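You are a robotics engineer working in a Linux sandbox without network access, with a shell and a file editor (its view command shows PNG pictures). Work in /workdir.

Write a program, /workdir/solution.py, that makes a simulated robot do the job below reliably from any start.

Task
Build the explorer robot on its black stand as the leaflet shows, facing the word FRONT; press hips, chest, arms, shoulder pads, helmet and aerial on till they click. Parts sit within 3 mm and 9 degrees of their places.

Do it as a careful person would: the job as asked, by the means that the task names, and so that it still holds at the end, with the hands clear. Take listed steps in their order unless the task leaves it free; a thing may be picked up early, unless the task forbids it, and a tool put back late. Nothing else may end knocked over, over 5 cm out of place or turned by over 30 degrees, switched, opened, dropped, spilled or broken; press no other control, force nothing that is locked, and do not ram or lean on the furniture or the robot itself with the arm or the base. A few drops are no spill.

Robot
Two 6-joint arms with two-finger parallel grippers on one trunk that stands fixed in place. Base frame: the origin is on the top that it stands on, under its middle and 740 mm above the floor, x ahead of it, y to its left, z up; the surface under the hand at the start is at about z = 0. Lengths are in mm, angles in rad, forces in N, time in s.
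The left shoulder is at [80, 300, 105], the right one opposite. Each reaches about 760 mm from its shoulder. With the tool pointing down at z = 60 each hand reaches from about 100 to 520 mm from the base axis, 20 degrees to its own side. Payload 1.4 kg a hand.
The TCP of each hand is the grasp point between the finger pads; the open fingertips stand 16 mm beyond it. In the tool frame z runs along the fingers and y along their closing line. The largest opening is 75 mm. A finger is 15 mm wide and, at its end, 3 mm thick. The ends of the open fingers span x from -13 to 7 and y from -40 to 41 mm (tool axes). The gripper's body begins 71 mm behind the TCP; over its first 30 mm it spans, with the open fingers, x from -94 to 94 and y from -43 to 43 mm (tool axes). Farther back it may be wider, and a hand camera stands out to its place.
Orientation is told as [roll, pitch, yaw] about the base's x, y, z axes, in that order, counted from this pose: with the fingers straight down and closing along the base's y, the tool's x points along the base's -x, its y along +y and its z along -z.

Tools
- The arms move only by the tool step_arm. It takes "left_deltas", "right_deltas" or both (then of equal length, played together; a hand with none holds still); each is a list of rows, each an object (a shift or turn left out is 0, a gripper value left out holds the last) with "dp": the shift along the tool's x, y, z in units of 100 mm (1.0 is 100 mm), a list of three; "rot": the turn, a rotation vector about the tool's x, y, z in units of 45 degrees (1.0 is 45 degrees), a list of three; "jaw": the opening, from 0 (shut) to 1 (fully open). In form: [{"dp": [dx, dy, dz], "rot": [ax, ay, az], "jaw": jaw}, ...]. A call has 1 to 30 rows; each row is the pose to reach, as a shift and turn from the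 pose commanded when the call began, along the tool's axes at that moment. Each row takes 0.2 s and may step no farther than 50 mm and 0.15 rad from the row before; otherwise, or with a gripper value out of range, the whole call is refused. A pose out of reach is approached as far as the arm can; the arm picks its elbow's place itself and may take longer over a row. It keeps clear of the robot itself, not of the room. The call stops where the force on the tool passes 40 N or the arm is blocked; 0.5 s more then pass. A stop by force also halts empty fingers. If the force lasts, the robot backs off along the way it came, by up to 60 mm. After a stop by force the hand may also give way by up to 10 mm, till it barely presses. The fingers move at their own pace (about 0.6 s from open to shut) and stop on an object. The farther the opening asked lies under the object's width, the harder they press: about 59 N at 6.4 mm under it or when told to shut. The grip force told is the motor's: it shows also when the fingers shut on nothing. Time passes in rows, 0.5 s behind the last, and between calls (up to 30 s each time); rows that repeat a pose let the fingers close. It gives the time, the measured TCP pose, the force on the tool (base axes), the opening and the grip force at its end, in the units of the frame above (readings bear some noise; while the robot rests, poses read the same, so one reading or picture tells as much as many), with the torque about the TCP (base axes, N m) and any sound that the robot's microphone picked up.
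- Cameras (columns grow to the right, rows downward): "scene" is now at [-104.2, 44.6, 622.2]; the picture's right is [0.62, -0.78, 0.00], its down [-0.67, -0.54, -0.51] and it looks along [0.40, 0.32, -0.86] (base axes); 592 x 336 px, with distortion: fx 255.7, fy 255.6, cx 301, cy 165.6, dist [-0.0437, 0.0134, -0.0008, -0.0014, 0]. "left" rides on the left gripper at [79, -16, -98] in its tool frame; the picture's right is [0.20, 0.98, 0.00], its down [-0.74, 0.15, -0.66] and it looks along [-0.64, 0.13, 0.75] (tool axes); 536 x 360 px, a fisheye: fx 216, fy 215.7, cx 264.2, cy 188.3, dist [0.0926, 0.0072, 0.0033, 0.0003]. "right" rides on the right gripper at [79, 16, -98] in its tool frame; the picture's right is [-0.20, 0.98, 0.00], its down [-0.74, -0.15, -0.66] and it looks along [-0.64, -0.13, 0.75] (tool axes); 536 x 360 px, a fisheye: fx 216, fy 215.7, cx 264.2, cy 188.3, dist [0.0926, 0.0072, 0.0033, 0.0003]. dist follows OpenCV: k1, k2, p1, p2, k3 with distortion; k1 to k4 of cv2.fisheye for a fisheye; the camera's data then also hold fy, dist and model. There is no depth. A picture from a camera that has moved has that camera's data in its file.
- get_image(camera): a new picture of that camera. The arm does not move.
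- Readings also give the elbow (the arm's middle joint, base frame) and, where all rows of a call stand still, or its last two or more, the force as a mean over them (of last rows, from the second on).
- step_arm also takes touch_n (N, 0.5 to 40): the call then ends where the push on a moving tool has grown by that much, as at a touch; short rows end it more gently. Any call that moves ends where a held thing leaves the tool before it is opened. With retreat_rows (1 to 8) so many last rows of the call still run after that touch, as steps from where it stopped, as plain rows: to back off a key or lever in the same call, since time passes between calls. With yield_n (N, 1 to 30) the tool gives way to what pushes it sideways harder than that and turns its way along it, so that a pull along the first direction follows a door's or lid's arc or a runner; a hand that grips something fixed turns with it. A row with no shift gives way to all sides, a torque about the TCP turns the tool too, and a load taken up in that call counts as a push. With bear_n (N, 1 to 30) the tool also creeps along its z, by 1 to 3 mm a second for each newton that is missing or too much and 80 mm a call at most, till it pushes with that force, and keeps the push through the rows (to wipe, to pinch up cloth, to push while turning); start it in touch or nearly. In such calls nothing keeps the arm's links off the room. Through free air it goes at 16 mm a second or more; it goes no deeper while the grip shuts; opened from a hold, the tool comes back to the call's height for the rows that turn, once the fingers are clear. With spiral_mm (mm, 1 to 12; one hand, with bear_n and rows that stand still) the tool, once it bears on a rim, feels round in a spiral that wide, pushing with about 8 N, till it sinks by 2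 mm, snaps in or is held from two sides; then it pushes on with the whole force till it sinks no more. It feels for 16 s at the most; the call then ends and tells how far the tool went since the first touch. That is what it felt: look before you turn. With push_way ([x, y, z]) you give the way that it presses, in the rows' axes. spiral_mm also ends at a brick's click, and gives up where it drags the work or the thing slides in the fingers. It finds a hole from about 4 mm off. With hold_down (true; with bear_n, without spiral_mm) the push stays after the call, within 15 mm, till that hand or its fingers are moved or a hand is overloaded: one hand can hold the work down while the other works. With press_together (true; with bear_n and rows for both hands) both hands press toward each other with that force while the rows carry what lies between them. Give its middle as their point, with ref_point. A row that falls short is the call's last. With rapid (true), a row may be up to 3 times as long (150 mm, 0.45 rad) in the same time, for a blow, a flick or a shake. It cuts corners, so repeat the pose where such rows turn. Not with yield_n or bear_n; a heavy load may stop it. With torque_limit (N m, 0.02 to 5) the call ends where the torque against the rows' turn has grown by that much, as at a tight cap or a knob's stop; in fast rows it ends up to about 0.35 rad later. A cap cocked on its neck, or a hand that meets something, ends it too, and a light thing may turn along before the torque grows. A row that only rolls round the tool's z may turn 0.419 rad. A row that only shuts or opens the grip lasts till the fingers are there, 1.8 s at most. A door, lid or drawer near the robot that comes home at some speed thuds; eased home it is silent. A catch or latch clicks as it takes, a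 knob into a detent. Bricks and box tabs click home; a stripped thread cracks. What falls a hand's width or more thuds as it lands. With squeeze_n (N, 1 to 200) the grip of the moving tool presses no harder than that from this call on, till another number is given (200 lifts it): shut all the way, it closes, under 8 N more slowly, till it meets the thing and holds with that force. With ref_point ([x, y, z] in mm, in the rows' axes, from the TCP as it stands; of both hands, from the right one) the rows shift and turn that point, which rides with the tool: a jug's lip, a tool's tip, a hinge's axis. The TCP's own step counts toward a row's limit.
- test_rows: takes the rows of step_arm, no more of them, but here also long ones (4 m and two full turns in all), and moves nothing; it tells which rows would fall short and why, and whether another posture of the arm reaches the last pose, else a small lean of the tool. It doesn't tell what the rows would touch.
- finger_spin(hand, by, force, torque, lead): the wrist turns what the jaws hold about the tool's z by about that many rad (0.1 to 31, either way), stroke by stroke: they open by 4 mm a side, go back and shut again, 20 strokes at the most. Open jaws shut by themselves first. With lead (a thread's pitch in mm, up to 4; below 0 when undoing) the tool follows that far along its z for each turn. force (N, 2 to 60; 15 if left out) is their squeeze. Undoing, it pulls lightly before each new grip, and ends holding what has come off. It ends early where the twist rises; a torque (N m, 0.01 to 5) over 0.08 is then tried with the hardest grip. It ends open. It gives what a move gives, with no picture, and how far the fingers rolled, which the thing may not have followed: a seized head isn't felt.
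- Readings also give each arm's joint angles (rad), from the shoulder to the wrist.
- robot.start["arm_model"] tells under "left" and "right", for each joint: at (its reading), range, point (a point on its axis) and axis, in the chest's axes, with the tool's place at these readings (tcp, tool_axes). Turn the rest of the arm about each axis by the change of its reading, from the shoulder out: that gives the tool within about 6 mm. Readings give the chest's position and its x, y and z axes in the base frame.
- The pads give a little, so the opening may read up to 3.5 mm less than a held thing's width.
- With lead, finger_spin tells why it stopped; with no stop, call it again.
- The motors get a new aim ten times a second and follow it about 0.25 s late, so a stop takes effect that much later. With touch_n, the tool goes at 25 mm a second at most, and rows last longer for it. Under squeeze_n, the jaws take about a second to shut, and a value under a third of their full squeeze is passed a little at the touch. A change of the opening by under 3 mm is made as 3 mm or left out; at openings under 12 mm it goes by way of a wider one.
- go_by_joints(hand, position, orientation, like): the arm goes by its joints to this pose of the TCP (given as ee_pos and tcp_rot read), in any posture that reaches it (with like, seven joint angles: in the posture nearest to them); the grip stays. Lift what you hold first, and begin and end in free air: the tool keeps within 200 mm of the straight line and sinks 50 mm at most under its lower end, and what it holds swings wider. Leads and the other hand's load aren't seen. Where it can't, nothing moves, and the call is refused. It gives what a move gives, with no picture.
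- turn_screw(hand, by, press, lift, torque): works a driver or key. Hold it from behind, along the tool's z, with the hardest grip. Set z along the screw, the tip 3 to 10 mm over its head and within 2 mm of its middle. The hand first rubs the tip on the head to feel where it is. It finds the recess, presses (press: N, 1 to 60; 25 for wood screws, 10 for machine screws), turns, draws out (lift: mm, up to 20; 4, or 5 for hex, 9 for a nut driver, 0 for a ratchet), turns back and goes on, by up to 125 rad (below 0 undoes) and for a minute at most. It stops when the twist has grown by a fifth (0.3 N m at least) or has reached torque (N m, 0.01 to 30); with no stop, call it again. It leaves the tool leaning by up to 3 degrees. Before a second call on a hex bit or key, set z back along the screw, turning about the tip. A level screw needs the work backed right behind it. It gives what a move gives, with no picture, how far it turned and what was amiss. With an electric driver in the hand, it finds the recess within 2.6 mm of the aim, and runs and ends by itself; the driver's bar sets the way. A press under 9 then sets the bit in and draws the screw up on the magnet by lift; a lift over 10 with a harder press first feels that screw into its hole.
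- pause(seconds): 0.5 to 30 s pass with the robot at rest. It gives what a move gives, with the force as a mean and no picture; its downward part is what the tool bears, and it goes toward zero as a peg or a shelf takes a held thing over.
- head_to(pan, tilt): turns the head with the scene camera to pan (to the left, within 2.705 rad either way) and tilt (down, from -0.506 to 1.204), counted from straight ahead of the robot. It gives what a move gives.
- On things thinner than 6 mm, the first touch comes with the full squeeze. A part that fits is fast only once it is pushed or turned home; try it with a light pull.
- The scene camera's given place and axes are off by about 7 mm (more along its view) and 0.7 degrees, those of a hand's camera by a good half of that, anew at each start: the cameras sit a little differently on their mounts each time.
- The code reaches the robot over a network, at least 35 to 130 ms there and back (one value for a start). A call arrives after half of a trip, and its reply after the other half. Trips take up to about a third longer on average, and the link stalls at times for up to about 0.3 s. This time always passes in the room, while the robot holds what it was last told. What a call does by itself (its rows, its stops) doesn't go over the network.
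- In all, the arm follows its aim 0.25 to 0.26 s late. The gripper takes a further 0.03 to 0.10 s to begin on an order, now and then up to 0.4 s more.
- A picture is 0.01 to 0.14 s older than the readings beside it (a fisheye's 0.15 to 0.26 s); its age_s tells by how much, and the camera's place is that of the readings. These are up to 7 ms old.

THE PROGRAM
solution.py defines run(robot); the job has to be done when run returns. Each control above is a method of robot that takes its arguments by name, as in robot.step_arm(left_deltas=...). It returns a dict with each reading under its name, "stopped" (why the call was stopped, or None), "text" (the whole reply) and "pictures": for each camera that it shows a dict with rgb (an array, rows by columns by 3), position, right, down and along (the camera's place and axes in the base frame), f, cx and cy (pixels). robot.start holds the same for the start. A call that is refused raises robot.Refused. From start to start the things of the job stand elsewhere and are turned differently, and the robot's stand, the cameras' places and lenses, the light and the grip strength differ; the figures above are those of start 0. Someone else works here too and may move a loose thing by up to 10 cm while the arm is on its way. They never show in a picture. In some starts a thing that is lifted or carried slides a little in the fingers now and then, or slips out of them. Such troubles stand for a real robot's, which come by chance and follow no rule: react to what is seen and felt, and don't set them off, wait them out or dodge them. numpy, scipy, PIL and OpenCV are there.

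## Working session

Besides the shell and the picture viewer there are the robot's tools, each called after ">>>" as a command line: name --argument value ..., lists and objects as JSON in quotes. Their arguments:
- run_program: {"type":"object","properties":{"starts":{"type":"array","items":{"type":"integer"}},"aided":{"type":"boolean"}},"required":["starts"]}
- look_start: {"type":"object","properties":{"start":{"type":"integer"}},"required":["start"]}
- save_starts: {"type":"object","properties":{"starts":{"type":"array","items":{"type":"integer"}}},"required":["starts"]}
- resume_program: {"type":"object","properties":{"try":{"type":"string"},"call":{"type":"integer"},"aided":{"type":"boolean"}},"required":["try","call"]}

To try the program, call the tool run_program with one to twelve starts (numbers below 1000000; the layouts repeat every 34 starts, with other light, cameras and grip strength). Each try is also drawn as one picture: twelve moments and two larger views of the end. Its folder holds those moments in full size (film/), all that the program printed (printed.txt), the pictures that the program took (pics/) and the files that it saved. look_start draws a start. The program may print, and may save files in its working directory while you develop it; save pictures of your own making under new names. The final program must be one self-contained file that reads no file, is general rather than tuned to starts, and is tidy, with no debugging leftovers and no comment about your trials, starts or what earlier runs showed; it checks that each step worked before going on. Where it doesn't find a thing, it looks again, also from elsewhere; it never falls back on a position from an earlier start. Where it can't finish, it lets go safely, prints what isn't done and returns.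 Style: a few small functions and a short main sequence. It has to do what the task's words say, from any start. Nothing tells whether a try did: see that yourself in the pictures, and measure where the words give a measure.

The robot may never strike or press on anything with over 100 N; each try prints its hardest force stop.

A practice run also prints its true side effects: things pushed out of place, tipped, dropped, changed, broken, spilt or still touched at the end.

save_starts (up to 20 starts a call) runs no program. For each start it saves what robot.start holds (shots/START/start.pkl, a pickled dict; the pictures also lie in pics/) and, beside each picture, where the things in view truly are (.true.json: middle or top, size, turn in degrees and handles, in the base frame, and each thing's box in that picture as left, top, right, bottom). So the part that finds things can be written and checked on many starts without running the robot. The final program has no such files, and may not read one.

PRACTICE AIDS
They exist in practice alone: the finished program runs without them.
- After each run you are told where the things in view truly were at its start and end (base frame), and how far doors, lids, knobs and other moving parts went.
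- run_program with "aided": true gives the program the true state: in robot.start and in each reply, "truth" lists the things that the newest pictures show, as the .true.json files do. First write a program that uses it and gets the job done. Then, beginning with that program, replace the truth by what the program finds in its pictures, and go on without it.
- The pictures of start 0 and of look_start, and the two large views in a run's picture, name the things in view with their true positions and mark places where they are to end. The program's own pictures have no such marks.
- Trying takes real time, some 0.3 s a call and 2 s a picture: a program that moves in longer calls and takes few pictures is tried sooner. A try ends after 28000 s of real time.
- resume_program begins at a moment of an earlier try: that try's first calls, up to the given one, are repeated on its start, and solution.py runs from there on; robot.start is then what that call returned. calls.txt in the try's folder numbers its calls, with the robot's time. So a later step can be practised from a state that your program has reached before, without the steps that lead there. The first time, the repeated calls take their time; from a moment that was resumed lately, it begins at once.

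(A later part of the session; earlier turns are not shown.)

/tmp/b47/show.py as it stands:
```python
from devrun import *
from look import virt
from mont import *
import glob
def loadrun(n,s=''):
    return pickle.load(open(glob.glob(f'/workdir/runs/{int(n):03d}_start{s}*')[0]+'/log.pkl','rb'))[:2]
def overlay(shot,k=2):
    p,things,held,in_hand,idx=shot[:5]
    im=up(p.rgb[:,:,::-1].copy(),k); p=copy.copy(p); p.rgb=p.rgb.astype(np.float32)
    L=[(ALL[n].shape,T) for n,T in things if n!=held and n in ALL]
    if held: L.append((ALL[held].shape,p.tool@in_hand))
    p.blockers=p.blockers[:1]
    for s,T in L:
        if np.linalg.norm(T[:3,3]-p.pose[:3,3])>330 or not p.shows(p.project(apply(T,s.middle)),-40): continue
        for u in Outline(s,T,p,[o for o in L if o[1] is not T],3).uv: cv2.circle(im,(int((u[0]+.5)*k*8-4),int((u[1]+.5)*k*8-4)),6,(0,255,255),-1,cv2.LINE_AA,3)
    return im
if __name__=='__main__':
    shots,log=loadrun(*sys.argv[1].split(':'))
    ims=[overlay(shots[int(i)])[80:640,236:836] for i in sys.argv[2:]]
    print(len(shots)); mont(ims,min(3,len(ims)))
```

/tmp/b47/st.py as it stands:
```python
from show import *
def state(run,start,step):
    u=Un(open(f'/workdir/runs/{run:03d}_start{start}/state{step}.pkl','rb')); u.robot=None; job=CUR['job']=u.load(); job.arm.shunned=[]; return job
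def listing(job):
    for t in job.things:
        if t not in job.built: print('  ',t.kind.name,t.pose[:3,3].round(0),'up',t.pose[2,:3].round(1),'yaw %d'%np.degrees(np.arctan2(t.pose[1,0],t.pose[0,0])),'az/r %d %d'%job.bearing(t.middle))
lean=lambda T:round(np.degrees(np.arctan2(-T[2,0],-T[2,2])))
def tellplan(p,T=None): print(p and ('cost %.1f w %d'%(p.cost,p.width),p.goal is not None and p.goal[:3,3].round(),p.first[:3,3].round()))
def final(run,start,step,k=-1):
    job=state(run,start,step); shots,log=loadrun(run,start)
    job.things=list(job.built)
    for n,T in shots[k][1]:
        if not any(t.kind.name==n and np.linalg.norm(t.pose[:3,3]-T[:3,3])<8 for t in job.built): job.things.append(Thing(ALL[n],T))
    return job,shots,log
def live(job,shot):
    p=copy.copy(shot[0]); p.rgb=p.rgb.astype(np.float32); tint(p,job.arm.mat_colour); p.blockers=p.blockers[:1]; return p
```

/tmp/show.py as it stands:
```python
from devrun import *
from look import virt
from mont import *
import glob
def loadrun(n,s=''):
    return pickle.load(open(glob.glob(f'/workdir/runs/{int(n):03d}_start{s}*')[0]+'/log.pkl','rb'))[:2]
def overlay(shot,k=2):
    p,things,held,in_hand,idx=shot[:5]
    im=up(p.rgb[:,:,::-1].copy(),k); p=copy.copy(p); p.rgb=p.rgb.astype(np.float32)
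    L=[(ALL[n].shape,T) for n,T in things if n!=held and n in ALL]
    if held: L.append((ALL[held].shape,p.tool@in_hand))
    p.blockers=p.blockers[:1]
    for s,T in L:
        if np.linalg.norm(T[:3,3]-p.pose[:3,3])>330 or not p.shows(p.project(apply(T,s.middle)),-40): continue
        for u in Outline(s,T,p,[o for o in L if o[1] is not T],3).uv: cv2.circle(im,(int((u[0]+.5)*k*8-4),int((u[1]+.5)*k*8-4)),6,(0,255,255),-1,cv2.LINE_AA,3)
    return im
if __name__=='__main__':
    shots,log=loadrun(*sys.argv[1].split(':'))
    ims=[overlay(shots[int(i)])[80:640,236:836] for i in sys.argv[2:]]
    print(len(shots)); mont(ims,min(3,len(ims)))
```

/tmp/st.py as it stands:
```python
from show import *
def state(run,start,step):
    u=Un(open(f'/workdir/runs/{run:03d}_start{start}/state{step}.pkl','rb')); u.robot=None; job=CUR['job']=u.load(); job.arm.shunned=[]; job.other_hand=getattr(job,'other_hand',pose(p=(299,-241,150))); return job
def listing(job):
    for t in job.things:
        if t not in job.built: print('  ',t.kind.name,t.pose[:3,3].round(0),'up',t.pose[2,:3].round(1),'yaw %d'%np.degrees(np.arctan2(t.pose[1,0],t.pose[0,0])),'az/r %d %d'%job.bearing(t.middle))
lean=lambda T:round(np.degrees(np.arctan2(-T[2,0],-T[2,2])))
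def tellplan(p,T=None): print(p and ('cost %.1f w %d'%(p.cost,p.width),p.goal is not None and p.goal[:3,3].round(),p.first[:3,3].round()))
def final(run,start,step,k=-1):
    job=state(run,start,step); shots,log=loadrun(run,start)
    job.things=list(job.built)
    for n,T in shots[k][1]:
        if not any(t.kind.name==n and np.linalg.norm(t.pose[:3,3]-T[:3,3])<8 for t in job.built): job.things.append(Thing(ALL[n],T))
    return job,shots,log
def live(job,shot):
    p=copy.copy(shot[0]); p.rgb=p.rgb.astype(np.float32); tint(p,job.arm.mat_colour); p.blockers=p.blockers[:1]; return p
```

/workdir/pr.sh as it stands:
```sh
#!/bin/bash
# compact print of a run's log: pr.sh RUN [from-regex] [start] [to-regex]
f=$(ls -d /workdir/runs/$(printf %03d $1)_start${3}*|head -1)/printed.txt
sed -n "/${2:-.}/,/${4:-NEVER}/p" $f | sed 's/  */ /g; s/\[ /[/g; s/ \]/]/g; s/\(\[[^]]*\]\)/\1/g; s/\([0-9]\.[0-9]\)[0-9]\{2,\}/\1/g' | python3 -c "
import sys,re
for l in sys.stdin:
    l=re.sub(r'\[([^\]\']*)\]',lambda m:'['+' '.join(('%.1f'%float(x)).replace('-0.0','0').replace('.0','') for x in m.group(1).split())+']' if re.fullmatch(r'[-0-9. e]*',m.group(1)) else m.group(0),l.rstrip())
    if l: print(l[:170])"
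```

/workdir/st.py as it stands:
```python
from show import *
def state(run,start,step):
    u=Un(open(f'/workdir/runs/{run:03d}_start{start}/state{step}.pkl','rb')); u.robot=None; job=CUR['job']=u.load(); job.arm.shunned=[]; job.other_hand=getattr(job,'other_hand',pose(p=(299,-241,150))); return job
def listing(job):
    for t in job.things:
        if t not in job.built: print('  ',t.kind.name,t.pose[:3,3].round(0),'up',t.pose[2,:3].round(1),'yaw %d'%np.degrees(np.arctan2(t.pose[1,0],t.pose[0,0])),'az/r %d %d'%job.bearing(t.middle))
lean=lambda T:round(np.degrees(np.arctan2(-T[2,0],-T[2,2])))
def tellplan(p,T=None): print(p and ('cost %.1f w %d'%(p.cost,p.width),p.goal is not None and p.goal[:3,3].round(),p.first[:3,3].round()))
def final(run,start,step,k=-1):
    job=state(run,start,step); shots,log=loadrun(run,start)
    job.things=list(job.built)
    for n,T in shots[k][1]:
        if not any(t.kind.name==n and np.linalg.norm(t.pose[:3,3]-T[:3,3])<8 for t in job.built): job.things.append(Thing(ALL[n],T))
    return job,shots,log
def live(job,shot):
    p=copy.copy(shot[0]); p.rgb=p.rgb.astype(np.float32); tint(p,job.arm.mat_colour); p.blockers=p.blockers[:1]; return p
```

View /workdir/runs/066_start145/film.png

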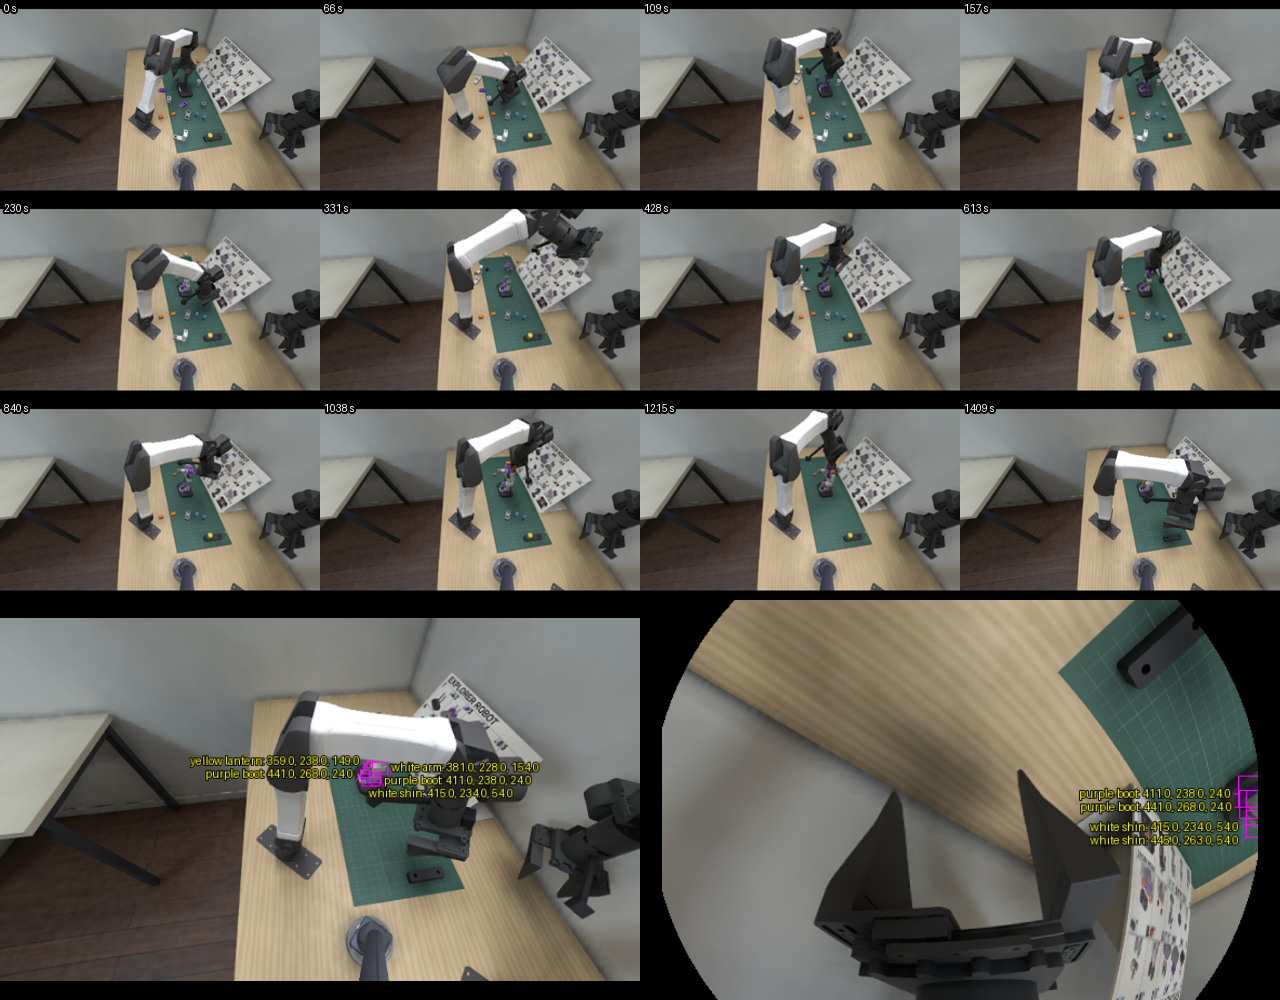

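```bash
cd /workdir && cat > t125.py <<'E'
from st import *
for s in (145,68,47):
    for k in (0,6,7,9,10,11,13,19):
        j=state(66,s,k); T=j.all(STAND)[0].pose; print(s,k,T[:2,3].round(1),np.degrees(np.arctan2(T[1,0],T[0,0])).round(1),end=' | ')
    print()
E
python3 t125.py; ./pr.sh 66 6 145 7 | cut -c1-220; ./pr.sh 66 10 145 11 | cut -c1-220
```

```text
145 0 [434.8 249.4] -133.8 | 145 6 [434.6 248.9] -134.3 | 145 7 [434.4 249.3] -134.2 | 145 9 [434.4 249.3] -134.2 | 145 10 [434.4 249.3] -134.2 | 145 11 [435.1 249. ] -134.0 | 145 13 [435.1 249. ] -134.0 | 145 19 [435.1 249.3] -133.7 | 
68 0 [431.2 239.9] -137.2 | 68 6 [430.7 239.6] -137.7 | 68 7 [430.6 239.6] -137.8 | 68 9 [430.6 239.6] -137.8 | 68 10 [430.6 239.6] -137.8 | 68 11 [430.6 239.6] -137.8 | 68 13 [430.6 239.6] -137.8 | 68 19 [430.9 239.6] -139.6 | 
47 0 [420.  246.4] -133.4 | 47 6 [419.4 246.1] -133.7 | 47 7 [419.2 246.2] -133.9 | 47 9 [419.2 246.2] -133.9 | 47 10 [420.5 245.8] -133.5 | 47 11 [420.5 245.8] -133.5 | 47 13 [420.5 245.8] -133.5 | 47 19 [420.7 245.4] -133.6 | 
0 boot (call 26) wall 63 cpu 34
 plan 6.2 w 28 lean 20.0
 seen boot 0.17 [0 -0.3 0 0 0 -0.2]
 short [-0.7 -0.2 -0.8]
 gripped -1.0 share 0.33 in hand [1.6 0 0.2 0.3 0 0.1]
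 H 0.38 146.6
 S 0.24 250.3 [0 -0.1 0 -0.6] at [1.7 -0.2 20.8] rot [-0.1 -0.2 0.6]
 H 0.39 141.8
 S 0.28 272.8 [0 -0.2 0 0.2] at [3 -1.9 3.6] rot [-0.6 -0.5 -0.2]
 engaged [0.7 0.8 -9.2] [1 0 -17.4] [-2.8 -0.4 -0.1]
 H 0.41 141.8
 S 0.26 285.4 [-0.1 -0.2 0 -0.1] at [0.3 -0.6 -16.9] rot [-3.1 -2.2 0]
 down [0 -1 51.7] [2.2 -0.2 0.9] rot [-0.6 -0.1 -0.3]
 mounted 0.35 [-0.1 0.1 -0.3 -0.1 -0.1 0.3]
1 boot (call 43) wall 94 cpu 41
 plan 6.5 w 28 lean 32.0
 seen boot 0.28 [0 -0.2 0 0 0 0.1]
 short [-0.5 -1.9 -0.9]
 short [-0.4 -2 -0.6]
 gripped -1.4 share 0.36 in hand [0 0.3 0.6 -0.4 0.6 0.9]
 S 0.26 247.7 [-0.2 0.2 -0.1 0.1] at [0.4 -0.1 20.3] rot [0.1 -0.2 -0.1]
 H 0.37 139.4
 S 0.3 265.0 [-0.1 0.1 0 0.1] at [1 -2.6 4.7] rot [-0.5 -0.3 0.1]
 engaged [-1 0.1 -6.2] [-0.8 -0.3 -14.8] [-1.8 -1.1 -0.9]
 down [0.7 0.1 70.3] [1.6 0.4 -0.4] rot [0 -0.1 -0.1]
 down [0.6 -0.1 49] [0.3 -0.3 -0.1] rot [0.1 0.1 -0.1]
2 shin (call 63) wall 117 cpu 46
 plan 4.4 w 28 lean 20.0
 gripped -1.0 share 0.25 in hand [-2.4 0.2 0.4 -0.4 0.1 0.9]
 H 0.24 158.2
 S 0.25 250.2 [0.1 -0.1 0.1 -0.2] at [-0.7 -1 19.9] rot [-0.2 -0.1 0.3]
 S 0.28 260.5 [0 -0.1 0 0.1] at [2.4 -2.6 3.4] rot [-0.6 -0.5 0.2]
 engaged [-1.2 0.5 -8.5] [-1.1 -0.1 -17.1] [-1.5 -0.2 0.8]
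 S 0.24 266.6 [0 0 0 0.1] at [0.3 0.2 -17] rot [-2.7 -2.3 0]
 down [0.8 0.4 33.7] [1.5 0.4 0.5] rot [-0.3 -0.2 -0.2]
 short [-0.5 -0.5 3.2]
 gripped -1.0 share 0.26 in hand [-2.4 0.5 -1.1 -0.5 -0.4 -0.5]
 H 0.32 159.5
 S 0.34 196.9 [0.1 0 0 0] at [2.7 0.5 18.4] rot [-0.5 -0.5 -0.5]
 S 0.32 197.5 [0 0 0 -0.1] at [2.6 -2 4.2] rot [-0.2 -0.3 -0.1]
 engaged [1.3 -1.6 -1.1] [1.1 -1.7 -1.3] [-2.3 0 4.8]
 S 0.33 195.5 [0 0 0 -0.1] at [1.1 -4 4.1] rot [-0.8 -0.1 0.3]
 engaged [1.5 -2.5 -0.6] [1.4 -2.6 -0.7] [-0.7 0.1 3.9]
 S 0.31 199.2 [0 0 0 0.2] at [-0.7 -1.1 3.8] rot [-0.4 -0.1 -0.3]
 engaged [0.3 0.7 -7.5] [0.5 0.1 -14.7] [-0.8 -0.5 0.6]
 S 0.3 206.1 [0 0 0 0] at [0.1 0.5 -15.2] rot [-2.7 -2.2 -0.3]
 down [0.2 0.4 52] [1.6 -0.4 1] rot [-0.2 -0.5 -0.2]
 down [0.4 0.9 30.4] [1.3 -0.6 -0.1] rot [0.2 -0.2 -0.1]
 mounted 0.41 [-0.1 -0.2 -0.4 0 -0.2 -0.1]
4 thigh (call 111) wall 187 cpu 59
 plan 0.7 w 26 lean 28.0
 seen thigh 0.18 [-0.3 -0.2 0 0 0 -0.4]
 short [-0.7 -0.5 -0.9]
 gripped -1.7 share 0.22 in hand [1.3 0.1 0.9 0 0 -0.2]
 H 0.4 101.0
 S 0.3 150.1 [0 0.2 0 0.2] at [0.4 1.3 19.9] rot [-0.2 0.2 0]
 S 0.31 159.3 [-0.1 0.1 0 -0.2] at [3.2 -3 3.2] rot [-0.7 -0.2 0.2]
 engaged [0.5 0.5 -8.1] [1.2 0 -16.6] [-1.3 -0.4 0.7]
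 S 0.31 181.7 [-0.1 -0.1 0 0] at [0.3 -0.3 -16.4] rot [-2.6 -1.9 0.3]
 down [-0.4 -0.6 -0.1] [1.4 0 1] rot [-0.2 0 -0.1]
 mounted 0.34 [-0.2 -0.3 -0.1 0.1 -0.1 -0.6]
5 thigh (call 128) wall 211 cpu 63
 plan 0.9 w 26 lean 28.0
 seen thigh 0.3 [0.2 -0.2 0 0 0 -0.8]
 S 0.36 148.0 [0 0 0 -0.4] at [-0.4 -0.1 18.3] rot [-0.2 -0.1 0.3]
 H 0.4 98.6
 S 0.36 158.6 [0 -0.1 0 -0.1] at [1.5 -2.8 4.6] rot [-0.4 -0.2 0.2]
 engaged [-0.4 -0.2 -8.6] [-0.7 -0.8 -16.8] [-1.2 -0.2 0.5]
 H 0.39 95.8
 S 0.3 175.4 [0.1 -0.1 0 0.1] at [0.3 -0.2 -17] rot [-2.8 -2.4 0]
6 hips (call 145) wall 236 cpu 68
found 23 missing [] [('helmet', 795.0, 467.0, [0.0, -0.0, 1.0])]
 gripped -0.5 share 0.39 in hand [-0.3 0.3 0.3 -0.1 -0.2 0.2]
 H 0.29 205.3
 laid 14.3 [-2.2 0.9 -0.7 0 0.4 0.3] [-195.6 -41.5 0]
 drawn [-196.9 -44.6 -6.8 -0.3 0.8 -0.2]
 H 0.33 205.0
found 23 missing [] [('helmet', 611.0, 424.0, [-0.0, -0.0, 1.0])]
 plan 1.9 w 32 lean 32.0
 gripped -0.5 share 0.19 in hand [-2.6 0.1 -0.1 -0.6 -0.2 -2.1]
 H 0.15 118.8
 other rest 0.02 0.02 [0 0 1]
 seen helmet 0.02 [1.5 -0.5 0 0 0 -1.4]
 plan 1.1 w 31.6 lean 28.0
 seen hips 0.18 [0.1 0 0 0 0 0]
 short [1.6 -1.1 -1.2]
 short [0.7 -1.1 -0.5]
 gripped -0.8 share 0.34 in hand [-0.1 -0.1 1.1 -0.1 -0.2 0.5]
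 H 0.35 131.7
 S 0.35 95.1 [-0.2 0.2 0 -0.2] at [1.3 -2.4 16.6] rot [-0.4 -0.7 0]
 H 0.37 132.0
 engaged [-1.1 -0.4 -8.2] [-0.8 -0.6 -10.2] [-1.1 -0.1 2.2]
 H 0.35 132.0
 S 0.37 98.5 [-0.1 0 0 0.1] at [-0.4 0.1 -9.8] rot [-2 -1.6 0.2]
7 waist (call 250) wall 396 cpu 111
 plan 7.3 w 34 lean 32.0
 short [0.5 1.3 1.5]
 gripped -1.3 share 0.25 in hand [-0.9 0.3 -1.1 0.1 0.4 0.2]
 H 0.36 102.9
 S 0.38 148.8 [-0.1 0 0 0.1] at [-3.5 -1.9 18.5] rot [-0.6 0 0.7]
 S 0.36 139.0 [0 -0.1 0 -0.1] at [1.1 -3.1 5.4] rot [-0.6 0.1 0]
 engaged [-0.3 0.2 -6.1] [-0.4 -0.4 -13] [-0.5 0.2 -0.1]
 S 0.4 133.8 [0 0 0 -0.1] at [0.3 0.1 -13] rot [-2.8 -2.5 -0.2]
 down [0.4 0 -0.2] [1.2 -0.2 1.1] rot [-0.1 0.1 -0.3]
 mounted 0.43 [-0.1 -0.2 -0.1 0.1 0 -1.1]
8 chest (call 270) wall 426 cpu 118
 plan 1.3 w 38 lean 36.0
 other rest 0.14 0.14 [0 0 1]
 seen chest 0.14 [-0.3 0.2 0 0 0 0.2]
 short [-1.7 1 -2.5]
 gripped -0.4 share 0.25 in hand [2.2 -0.7 1.1 -1.3 0.4 -2.3]
 H 0.3 269.9
 S 0.35 98.9 [0 -0.2 0 0] at [0.1 -2.2 16.5] rot [-1 -1 -0.1]
 H 0.29 269.9
 S 0.41 85.3 [-0.1 0 0 0.2] at [2.5 -5.1 3.6] rot [-0.7 -0.8 -0.1]
 engaged [-0.9 -0.5 -6.2] [-0.7 -0.6 -11.1] [-2.2 1.2 1.4]
 H 0.33 270.6
 S 0.39 82.5 [0.2 0 0 -0.3] at [0.2 -0.1 -10.8] rot [-2.8 -2.1 0.1]
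 down [1.4 0.5 1.6] [1 -0.1 1.4] rot [0.1 -0.2 0.2]
 press 32 [0 0.2 23.6] 2 0
 mounted 0.39 [-0.1 0 0.2 0.1 -0.1 0.3]
9 right arm (call 298) wall 460 cpu 121
found 23 missing [] [('aerial', 778.0, 331.0, [-0.0, 0.0, 1.0])]
 pinch aerial 3.52 tilt -0.59 tip z 17.28 4.5 4.9 by 126.0 miss [0.2 -0.7 -0.2]
 carried 4.6 14.8 [-1.2 0.1 1.8]
found 23 missing [] [('aerial', 649.0, 333.0, [-0.0, 0.0, 1.0])]
 plan 12.6 w 47.8 lean 32.0
 seen aerial 0.26 [-0.1 -0.1 0 0 0 0.9]
 short [-0.7 0.9 -0.3]
 plan 4.3 w 18 lean 32.0
 seen right arm 0.19 [0.2 0.3 0 0 0 0.2]
 short [-0.7 0.8 -0.6]
 S 0.29 296.5 [-0.5 -0.2 0 -0.5] at [0 -1 20.8] rot [-0.1 2.9 -0.1]
 H 0.33 138.8
 S 0.27 353.1 [-0.5 -0.1 0 0.1] at [1 -1.6 3.3] rot [-0.5 2.9 -0.1]
 engaged [-1.2 -2.8 -7.3] [-1.9 -3.2 -8.3] [-2.1 -0.2 2.8]
 H 0.17 85.6
 S 0.3 355.4 [-0.2 0.2 0.2 0.2] at [-0.7 -1.7 -7.8] rot [-2.9 1.6 0.1]
 down [0.5 -0.7 1.5] [0.9 -0.4 1.8] rot [-0.4 0.5 0.2]
 poke 1.26 -0.77 [-0.7 0.9 4.6]
 poke [0.1 -0.1 1.5]
 press 19 [3.6 4.7 16.7] 3 0
10 left arm (call 356) wall 534 cpu 137
 plan 1.9 w 35 lean 28.0
 other rest 0.16 0.16 [0 0 1]
 seen left arm 0.16 [-0.3 0.1 0 0 0 -0.1]
 short [0.6 -2.5 -0.3]
 short [-0.2 -1.8 -1.1]
 gripped -1.6 share 0.17 in hand [1.4 1 -1.3 0.6 1.2 2.9]
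 H 0.11 191.8
 other rest -0.0 0.01 [0 0 1]
 seen left arm -0.0 [-0.6 -1.3 0 0 0 2.3]
 short [0.1 -1.2 -1.2]
 short [0.6 -1.9 0.7]
 gripped -0.9 share 0.28 in hand [-3.3 1.9 -0.2 -1.3 -0.5 -0.4]
 H 0.27 230.6
 S 0.34 85.3 [0.7 0 0.4 0.1] at [2.9 0.2 15.3] rot [-0.6 -4.4 -0.6]
 H 0.29 234.5
 S 0.38 100.2 [0.1 0.1 0.1 1.1] at [3 -2.7 3.5] rot [-0.6 -4.2 -0.5]
 engaged [-0.6 -0.7 -5.8] [-0.9 -0.8 -7.4] [-2.9 -0.8 3.1]
 H 0.3 224.7
 S 0.39 91.4 [0 0.1 0 -0.2] at [-0.7 -0.9 -7.3] rot [-4.3 -3.6 -0.3]
 down [-0.7 -0.9 1.6] [1 -0.9 2.9] rot [0.5 -0.3 0.2]
 mounted 0.32 [0.2 -0.1 2.2 -0.1 -0.3 0.3]
 poke 4.0 -0.67 [1.6 1.2 3.6]
 poke [-0.7 0.2 1.2]
11 shoulder pad (call 436) wall 641 cpu 163
 plan 6.5 w 28 lean 32.0
 short [-0.2 1.6 -0.6]
 gripped -1.0 share 0.32 in hand [-0.4 0.1 1 0.8 -0.5 1.8]
 H 0.41 63.1
 S 0.36 286.6 [-0.3 -0.1 0 -1] at [1.2 -0.1 10.7] rot [0 0 0.1]
 H 0.39 63.1
 S 0.32 286.5 [0 -0.1 0 0] at [2.5 -2.3 3.9] rot [-0.3 -0.3 0]
 engaged [-0.8 0.7 -2.2] [-0.3 0 -9.4] [-2.4 -0.4 0.2]
 H 0.34 57.4
 S 0.28 280.1 [-0.1 0 0.1 -0.1] at [-0.3 -0.3 -8.8] rot [-2.3 -1.3 0.1]
 down [-0.5 -0.7 1.7] [1.9 -1.4 3.9] rot [-0.1 0.4 0.1]
12 shoulder pad (call 460) wall 676 cpu 168
 plan 23.1 w 20 lean -36.0
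 gripped -1.0 share 0.37 in hand [0.7 0.2 1.1 0.1 0.5 -0.1]
 H 0.41 52.3
 seen shoulder pad 0.38 [1 2.3 0 0 0 -0.2]
 plan 6.7 w 28 lean 40.0
 seen shoulder pad 0.37 [-0.2 -0.8 0 0 0 -0.3]
 short [0.1 -1.1 -0.3]
 gripped -1.0 share 0.18 in hand [1.1 0.2 0.2 -0.2 0.2 -0.2]
 S 0.28 156.6 [0.2 0 0.1 0.6] at [3.6 -1 16.7] rot [-0.3 -0.8 -0.7]
 H 0.39 57.2
 S 0.31 131.1 [0.1 0.1 0.1 0.2] at [2.6 -2.5 3.2] rot [0.1 -0.7 -0.3]
 engaged [0 -0.1 -6.9] [0.4 -0.1 -8.9] [-1.2 0.1 2.2]
 H 0.26 57.2
 S 0.31 105.9 [0 0.1 0.1 -0.1] at [-0.5 -0.4 -8.8] rot [-2.8 -0.9 -0.1]
 down [-0.4 -0.5 1.5] [1.1 -1.1 2.8] rot [0.2 0.3 0]
 press 24 [-5.9 -5.1 19] 6 0
 mounted 0.43 [0.1 0 0.6 -0.1 0 0.8]
13 backpack (call 498) wall 745 cpu 191
 plan 4.7 w 59 lean 24.0
 seen backpack 0.3 [-0.2 -0.1 0 0 0 0]
 short [-0.2 0.1 0.8]
 gripped -0.9 share 0.43 in hand [0.2 -0.1 -0.8 -0.1 0 -0.3]
 S 0.3 260.6 [0.2 0.4 0 -0.5] at [1.9 0 17.6] rot [-0.4 -0.2 -0.1]
 H 0.48 134.2
 S 0.24 255.9 [0.4 0.4 0.1 0] at [1.8 -3.1 5] rot [-0.6 -0.2 -0.4]
 engaged [0.7 -0.2 -5.6] [1.3 -0.3 -11.5] [-1.1 -0.4 1.3]
 H 0.26 50.0
 S 0.3 299.3 [0 -0.6 0.1 -0.2] at [0.3 -0.7 -11.6] rot [-2.6 -1.8 -0.4]
 down [-0.6 -1.6 -0.1] [1.7 -0.9 2.5] rot [-0.1 0 -0.3]
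 mounted 0.46 [0 0.1 -1.1 0 0 -0.2]
14 tank (call 517) wall 769 cpu 196
 plan 1.8 w 16 lean 36.0
 seen tank 0.29 [-0.4 0.1 0 0 0 -1.4]
 short [3.2 -1.7 2.2]
 H 0.38 69.1
 S 0.5 54.0 [-0.7 -0.3 -0.5 -0.4] at [-0.8 -0.1 21.6] rot [-0.2 0.4 0.2]
 H 0.31 53.3
 WHOLE 0.21 21.0 [0 0.7 -0.5 -0.5]
 S 0.27 852.9 [-0.3 1.1 -0.3 0.3] at [2.5 -2.1 3.5] rot [-0.6 -0.3 -0.5]
 engaged [0.1 1.6 -6.6] [-0.1 0.5 -13.2] [0.3 -0.7 -0.4]
 S 0.27 988.7 [0.1 -0.6 0.1 0.2] at [-0.4 0.1 -13.7] rot [-2.7 -1.8 -0.5]
 down [-0.1 -1.6 0] [2 0 1.7] rot [-0.3 0.1 -0.3]
 mounted 0.46 [0 0 -0.3 0 0 0]
15 tank (call 537) wall 799 cpu 206
 plan 1.1 w 16 lean 28.0
 seen tank 0.28 [-0.3 -0.1 0 0 0 6.5]
 short [1.5 1.6 -0.7]
 short [0.6 0.8 -0.6]
 gripped -1.6 share 0.34 in hand [0.8 -0.2 0.4 1.8 -0.1 2.7]
 H 0.41 67.6
 WHOLE 0.49 34.6 [0 0 0 0.2]
 S 0.32 809.1 [0.2 0 0 -0.2] at [-0.6 -0.8 21.7] rot [-0.2 0.3 0.2]
 H 0.26 68.6
 WHOLE 0.17 11.0 [0 0 0 0.2]
 S 0.3 906.5 [0 0.2 0 0] at [1 -3.2 5.1] rot [-0.5 0 0.2]
 engaged [-0.3 1.9 -5.7] [-0.3 0.5 -14.6] [-1 -0.1 -1.1]
 WHOLE 0.18 5.0 [-0.2 0.6 -0.4 -0.1]
 S 0.29 1018.5 [0 -0.2 0 0.1] at [1.1 0.2 -15.3] rot [-3.2 -2.5 -0.3]
 down [0.4 0 -0.2] [1.6 -0.4 1.2] rot [-0.2 -0.3 -0.3]
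 mounted 0.4 [0 -0.2 0.3 0.1 0 -1.8]
16 helmet (call 557) wall 828 cpu 215
 seen helmet 0.21 [0.6 -1.3 0 0 0 0.1]
 short [1.2 -0.5 0.4]
 gripped -0.8 share 0.29 in hand [-1.1 0.1 0.6 0.1 0 0.8]
 S 0.31 187.6 [-0.1 -0.2 0 0.1] at [2.3 -2.5 4.1] rot [-0.3 -0.4 0]
 engaged [-0.9 -0.5 -4.6] [-0.8 -0.7 -9.7] [-1.4 0.2 0.7]
 S 0.33 164.4 [0.1 0.2 0 0] at [0.1 -0.1 -9.7] rot [-2.3 -2.4 0]
 down [1.2 0.3 1.1] [1.8 -0.8 2.4] rot [0.1 -0.2 -0.2]
 press 24 [-0.1 -0.4 18.9] 7 0
 mounted 0.37 [-0.3 -0.4 0.2 0 -0.1 0.3]
17 aerial (call 581) wall 856 cpu 218
 plan 9.0 w 16 lean 48.0
 seen aerial 0.27 [1.1 -0.4 0 0 0 -0.1]
 gripped -0.8 share 0.22 in hand [0.8 0.3 0.8 0.7 -0.1 0.4]
 H 0.35 73.4
 S 0.27 118.8 [0 -0.1 -0.1 1] at [3.5 0 17.9] rot [0 -1 -0.5]
 H 0.33 73.4
 S 0.25 98.2 [-0.1 0 0 -0.1] at [2.2 -2.2 3.9] rot [0 -0.7 0]
 engaged [-1.6 -0.7 -4.5] [-1.9 -0.8 -6.1] [-1.4 0.1 0.7]
 S 0.31 77.4 [0.1 0 0.1 0.3] at [-1.3 -0.3 -6] rot [-2.3 -0.8 0.2]
 down [-0.3 -0.5 2] [1.7 -1.9 2.7] rot [0.5 0.4 0.2]
18 lantern (call 604) wall 884 cpu 222
 plan -0.3 w 22 lean 28.44
 seen lantern 0.31 [-0.3 0.3 0 0.1 -0.1 10.6]
 rod 0.46 [0.1 0 -0.3 0.5 0.2 -0.3] [0 0 0] [0 0 1]
 short [2 -1.9 2]
 short [0.7 -0.9 1.8]
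 H 0.36 77.5
 S 0.32 163.9 [-0.3 0.1 -0.1 -0.7] at [0.1 -1.7 18.3] rot [-0.6 0 -0.3]
 S 0.31 149.5 [-0.1 -0.1 0 0.1] at [1.2 -3.8 5.3] rot [-0.4 0 -0.1]
 engaged [0.3 0.4 -4.2] [0.2 -0.9 -11.5] [-0.4 -0.8 -0.4]
 H 0.36 77.5
 S 0.27 129.5 [-0.1 -0.1 0 -0.1] at [0.6 -1.1 -11.7] rot [-3.4 -2.3 -0.2]
 down [0.5 -1.4 0.2] [1.2 -0.4 1.2] rot [-0.1 -0.2 0.1]
 mounted 0.51 [0 0.1 0.1 -0.1 0 -1.6]
19 flag (call 625) wall 909 cpu 226
 plan 4.1 w 8 lean 30.98
 seen flag 0.13 [0.5 -0.1 0 0.3 -0.3 1]
 rod 0.26 [-0.8 -0.3 -0.1 -0.2 0.6 -0.1] [0 0 0] [0 -0.1 1]
 short [4.4 -0.2 0]
 short [1.4 1.6 -0.9]
 gripped -1.5 share 0.2 in hand [1.4 -0.5 0.5 15.5 0.2 27.5]
 turn -6.0 8
 H 0.22 99.1
 S 0.4 101.3 [0.6 -0.7 0 1] at [-0.2 -4.5 15.8] rot [-0.6 -0.4 0.1]
 S 0.47 95.2 [0 0 0 -0.3] at [0.6 -4.8 4.3] rot [-0.4 -0.2 0.3]
 engaged [0.4 -0.7 -2.6] [0.2 -1.8 -12.6] [-0.7 0.7 -0.5]
 S 0.33 72.5 [-0.1 0.1 0 0] at [1.2 -0.4 -13.2] rot [-1.4 -2.9 -0.1]
 down [2.1 0.8 7.9] [1.3 -0.1 0.4] rot [0.5 -0.4 -0.1]
 mounted 0.27 [-0.3 0.3 -1.6 -0.3 -0.4 1.2]
 faces 3 -6.92
 plan 2.8 w 8 lean 32.88
 seen flag 0.18 [-0.1 0 0 0.2 0.4 -0.6]
 rod 0.31 [0.8 0.2 0.2 0.3 -1 0.4] [0 0 0] [0 0 1]
 short [0.7 0.5 -1]
 down [0.1 0.4 3.6] [-1 0 -0.9] rot [0.1 0.1 -0.4]
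 mounted 0.27 [-0.1 0.1 -1.6 -0.1 -0.1 -2.3]
 H 0.4 101.0
 S 0.3 150.1 [0 0.2 0 0.2] at [0.4 1.3 19.9] rot [-0.2 0.2 0]
 H 0.41 101.0
 S 0.31 159.3 [-0.1 0.1 0 -0.2] at [3.2 -3 3.2] rot [-0.7 -0.2 0.2]
 engaged [0.5 0.5 -8.1] [1.2 0 -16.6] [-1.3 -0.4 0.7]
 H 0.38 97.5
 S 0.31 181.7 [-0.1 -0.1 0 0] at [0.3 -0.3 -16.4] rot [-2.6 -1.9 0.3]
 down [-0.4 -0.6 -0.1] [1.4 0 1] rot [-0.2 0 -0.1]
 H 0.4 100.0
 S 0.36 148.0 [0 0 0 -0.4] at [-0.4 -0.1 18.3] rot [-0.2 -0.1 0.3]
 engaged [-1.1 -0.4 -8.2] [-0.8 -0.6 -10.2] [-1.1 -0.1 2.2]
 H 0.35 132.0
 S 0.37 98.5 [-0.1 0 0 0.1] at [-0.4 0.1 -9.8] rot [-2 -1.6 0.2]
 down [0.2 0.6 1.2] [2.3 -0.8 3.1] rot [0.1 0.1 0.2]
 press 28 [0.8 -0.1 22.8] 1 0
 mounted 0.47 [0.1 0 0 0 0.2 0.4]
7 waist (call 250) wall 396 cpu 111
 H 0.36 102.9
 S 0.38 148.8 [-0.1 0 0 0.1] at [-3.5 -1.9 18.5] rot [-0.6 0 0.7]
 H 0.37 102.9
 S 0.36 139.0 [0 -0.1 0 -0.1] at [1.1 -3.1 5.4] rot [-0.6 0.1 0]
 H 0.29 101.9
 S 0.4 133.8 [0 0 0 -0.1] at [0.3 0.1 -13] rot [-2.8 -2.5 -0.2]
 down [0.4 0 -0.2] [1.2 -0.2 1.1] rot [-0.1 0.1 -0.3]
 mounted 0.43 [-0.1 -0.2 -0.1 0.1 0 -1.1]
8 chest (call 270) wall 426 cpu 118
 S 0.39 82.5 [0.2 0 0 -0.3] at [0.2 -0.1 -10.8] rot [-2.8 -2.1 0.1]
 down [1.4 0.5 1.6] [1 -0.1 1.4] rot [0.1 -0.2 0.2]
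 press 32 [0 0.2 23.6] 2 0
 mounted 0.39 [-0.1 0 0.2 0.1 -0.1 0.3]
9 right arm (call 298) wall 460 cpu 121
found 23 missing [] [('aerial', 778.0, 331.0, [-0.0, 0.0, 1.0])]
 crept [0.4 0.7 2]
 pinch aerial 3.52 tilt -0.59 tip z 17.28 4.5 4.9 by 126.0 miss [0.2 -0.7 -0.2]
 carried 4.6 14.8 [-1.2 0.1 1.8]
found 23 missing [] [('aerial', 649.0, 333.0, [-0.0, 0.0, 1.0])]
 plan 12.6 w 47.8 lean 32.0
 seen aerial 0.26 [-0.1 -0.1 0 0 0 0.9]
 short [-0.7 0.9 -0.3]
 gripped -1.4 share 0.17 in hand [4.8 0.1 -1.9 -2.3 0.9 -4.5]
 H 0.21 102.5
 seen aerial 0.21 [0.3 2.2 0 0 0 -6]
 plan 4.3 w 18 lean 32.0
 seen right arm 0.19 [0.2 0.3 0 0 0 0.2]
 short [-0.7 0.8 -0.6]
 gripped -0.9 share 0.22 in hand [0 1.4 1.1 0.6 0 1.2]
 H 0.29 210.5
 S 0.29 296.5 [-0.5 -0.2 0 -0.5] at [0 -1 20.8] rot [-0.1 2.9 -0.1]
 H 0.33 138.8
 S 0.27 353.1 [-0.5 -0.1 0 0.1] at [1 -1.6 3.3] rot [-0.5 2.9 -0.1]
 engaged [-1.2 -2.8 -7.3] [-1.9 -3.2 -8.3] [-2.1 -0.2 2.8]
 H 0.17 85.6
 S 0.3 355.4 [-0.2 0.2 0.2 0.2] at [-0.7 -1.7 -7.8] rot [-2.9 1.6 0.1]
 down [0.5 -0.7 1.5] [0.9 -0.4 1.8] rot [-0.4 0.5 0.2]
 mounted 0.22 [-0.1 0.1 0.8 -0.1 -0.1 -2.1]
 poke 1.26 -0.77 [-0.7 0.9 4.6]
 poke [0.1 -0.1 1.5]
10 left arm (call 356) wall 534 cpu 137
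 plan 1.9 w 35 lean 28.0
 other rest 0.16 0.16 [0 0 1]
 seen left arm 0.16 [-0.3 0.1 0 0 0 -0.1]
 short [0.6 -2.5 -0.3]
 short [-0.2 -1.8 -1.1]
 S 0.38 100.2 [0.1 0.1 0.1 1.1] at [3 -2.7 3.5] rot [-0.6 -4.2 -0.5]
 engaged [-0.6 -0.7 -5.8] [-0.9 -0.8 -7.4] [-2.9 -0.8 3.1]
 H 0.3 224.7
 S 0.39 91.4 [0 0.1 0 -0.2] at [-0.7 -0.9 -7.3] rot [-4.3 -3.6 -0.3]
 down [-0.7 -0.9 1.6] [1 -0.9 2.9] rot [0.5 -0.3 0.2]
 mounted 0.32 [0.2 -0.1 2.2 -0.1 -0.3 0.3]
 S 0.36 286.6 [-0.3 -0.1 0 -1] at [1.2 -0.1 10.7] rot [0 0 0.1]
 H 0.39 63.1
 S 0.32 286.5 [0 -0.1 0 0] at [2.5 -2.3 3.9] rot [-0.3 -0.3 0]
 engaged [-0.8 0.7 -2.2] [-0.3 0 -9.4] [-2.4 -0.4 0.2]
 H 0.34 57.4
 S 0.28 280.1 [-0.1 0 0.1 -0.1] at [-0.3 -0.3 -8.8] rot [-2.3 -1.3 0.1]
 down [-0.5 -0.7 1.7] [1.9 -1.4 3.9] rot [-0.1 0.4 0.1]
 press 24 [3 5.1 17.9] 5 0
 mounted 0.35 [-0.1 0.1 0.6 0 0 3.2]
12 shoulder pad (call 460) wall 676 cpu 168
 plan 23.1 w 20 lean -36.0
 seen shoulder pad 0.39 [-0.2 0.2 0 0 0 -0.1]
 short [-0.3 1.1 -0.2]
 gripped -1.0 share 0.37 in hand [0.7 0.2 1.1 0.1 0.5 -0.1]
 H 0.41 52.3
 seen shoulder pad 0.38 [1 2.3 0 0 0 -0.2]
 plan 6.7 w 28 lean 40.0
 seen shoulder pad 0.37 [-0.2 -0.8 0 0 0 -0.3]
 short [0.1 -1.1 -0.3]
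 gripped -1.0 share 0.18 in hand [1.1 0.2 0.2 -0.2 0.2 -0.2]
 H 0.39 57.2
 S 0.28 156.6 [0.2 0 0.1 0.6] at [3.6 -1 16.7] rot [-0.3 -0.8 -0.7]
 H 0.39 57.2
 S 0.31 131.1 [0.1 0.1 0.1 0.2] at [2.6 -2.5 3.2] rot [0.1 -0.7 -0.3]
 engaged [0 -0.1 -6.9] [0.4 -0.1 -8.9] [-1.2 0.1 2.2]
 H 0.26 57.2
 S 0.31 105.9 [0 0.1 0.1 -0.1] at [-0.5 -0.4 -8.8] rot [-2.8 -0.9 -0.1]
 down [-0.4 -0.5 1.5] [1.1 -1.1 2.8] rot [0.2 0.3 0]
 press 24 [-5.9 -5.1 19] 6 0
 mounted 0.43 [0.1 0 0.6 -0.1 0 0.8]
13 backpack (call 498) wall 745 cpu 191
 plan 4.7 w 59 lean 24.0
 seen backpack 0.3 [-0.2 -0.1 0 0 0 0]
 short [-0.2 0.1 0.8]
 gripped -0.9 share 0.43 in hand [0.2 -0.1 -0.8 -0.1 0 -0.3]
 H 0.38 184.1
 S 0.3 260.6 [0.2 0.4 0 -0.5] at [1.9 0 17.6] rot [-0.4 -0.2 -0.1]
 H 0.48 134.2
 S 0.24 255.9 [0.4 0.4 0.1 0] at [1.8 -3.1 5] rot [-0.6 -0.2 -0.4]
 engaged [0.7 -0.2 -5.6] [1.3 -0.3 -11.5] [-1.1 -0.4 1.3]
 S 0.29 1018.5 [0 -0.2 0 0.1] at [1.1 0.2 -15.3] rot [-3.2 -2.5 -0.3]
 down [0.4 0 -0.2] [1.6 -0.4 1.2] rot [-0.2 -0.3 -0.3]
 mounted 0.4 [0 -0.2 0.3 0.1 0 -1.8]
16 helmet (call 557) wall 828 cpu 215
 plan 3.3 w 32 lean 32.0
 seen helmet 0.21 [0.6 -1.3 0 0 0 0.1]
 short [1.2 -0.5 0.4]
 gripped -0.8 share 0.29 in hand [-1.1 0.1 0.6 0.1 0 0.8]
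 H 0.35 117.3
 seen lantern 0.31 [-0.3 0.3 0 0.1 -0.1 10.6]
 rod 0.46 [0.1 0 -0.3 0.5 0.2 -0.3] [0 0 0] [0 0 1]
 short [2 -1.9 2]
 short [0.7 -0.9 1.8]
 gripped -1.5 share 0.47 in hand [3.3 0.9 0.4 -0.9 0.9 0.1]
 H 0.36 77.5
 S 0.32 163.9 [-0.3 0.1 -0.1 -0.7] at [0.1 -1.7 18.3] rot [-0.6 0 -0.3]
 H 0.4 77.5
 S 0.31 149.5 [-0.1 -0.1 0 0.1] at [1.2 -3.8 5.3] rot [-0.4 0 -0.1]
 plan 4.1 w 8 lean 30.98
 seen flag 0.13 [0.5 -0.1 0 0.3 -0.3 1]
 rod 0.26 [-0.8 -0.3 -0.1 -0.2 0.6 -0.1] [0 0 0] [0 -0.1 1]
 short [4.4 -0.2 0]
 short [1.4 1.6 -0.9]
 gripped -1.5 share 0.2 in hand [1.4 -0.5 0.5 15.5 0.2 27.5]
 turn -6.0 8
 H 0.22 99.1
 S 0.4 101.3 [0.6 -0.7 0 1] at [-0.2 -4.5 15.8] rot [-0.6 -0.4 0.1]
 H 0.27 94.2
 S 0.47 95.2 [0 0 0 -0.3] at [0.6 -4.8 4.3] rot [-0.4 -0.2 0.3]
 engaged [0.4 -0.7 -2.6] [0.2 -1.8 -12.6] [-0.7 0.7 -0.5]
 H 0.25 78.2
 S 0.33 72.5 [-0.1 0.1 0 0] at [1.2 -0.4 -13.2] rot [-1.4 -2.9 -0.1]
 down [2.1 0.8 7.9] [1.3 -0.1 0.4] rot [0.5 -0.4 -0.1]
 mounted 0.27 [-0.3 0.3 -1.6 -0.3 -0.4 1.2]
 faces 3 -6.92
 plan 2.8 w 8 lean 32.88
 seen flag 0.18 [-0.1 0 0 0.2 0.4 -0.6]
 rod 0.31 [0.8 0.2 0.2 0.3 -1 0.4] [0 0 0] [0 0 1]
 short [0.7 0.5 -1]
 gripped -1.2 share 0.21 in hand [-0.2 0.1 1.8 8.4 0.3 12.4]
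 turn 0.0 4
 down [0.1 0.4 3.6] [-1 0 -0.9] rot [0.1 0.1 -0.4]
 mounted 0.27 [-0.1 0.1 -1.6 -0.1 -0.1 -2.3]
 faces 3 -5.31
the explorer robot is built
```

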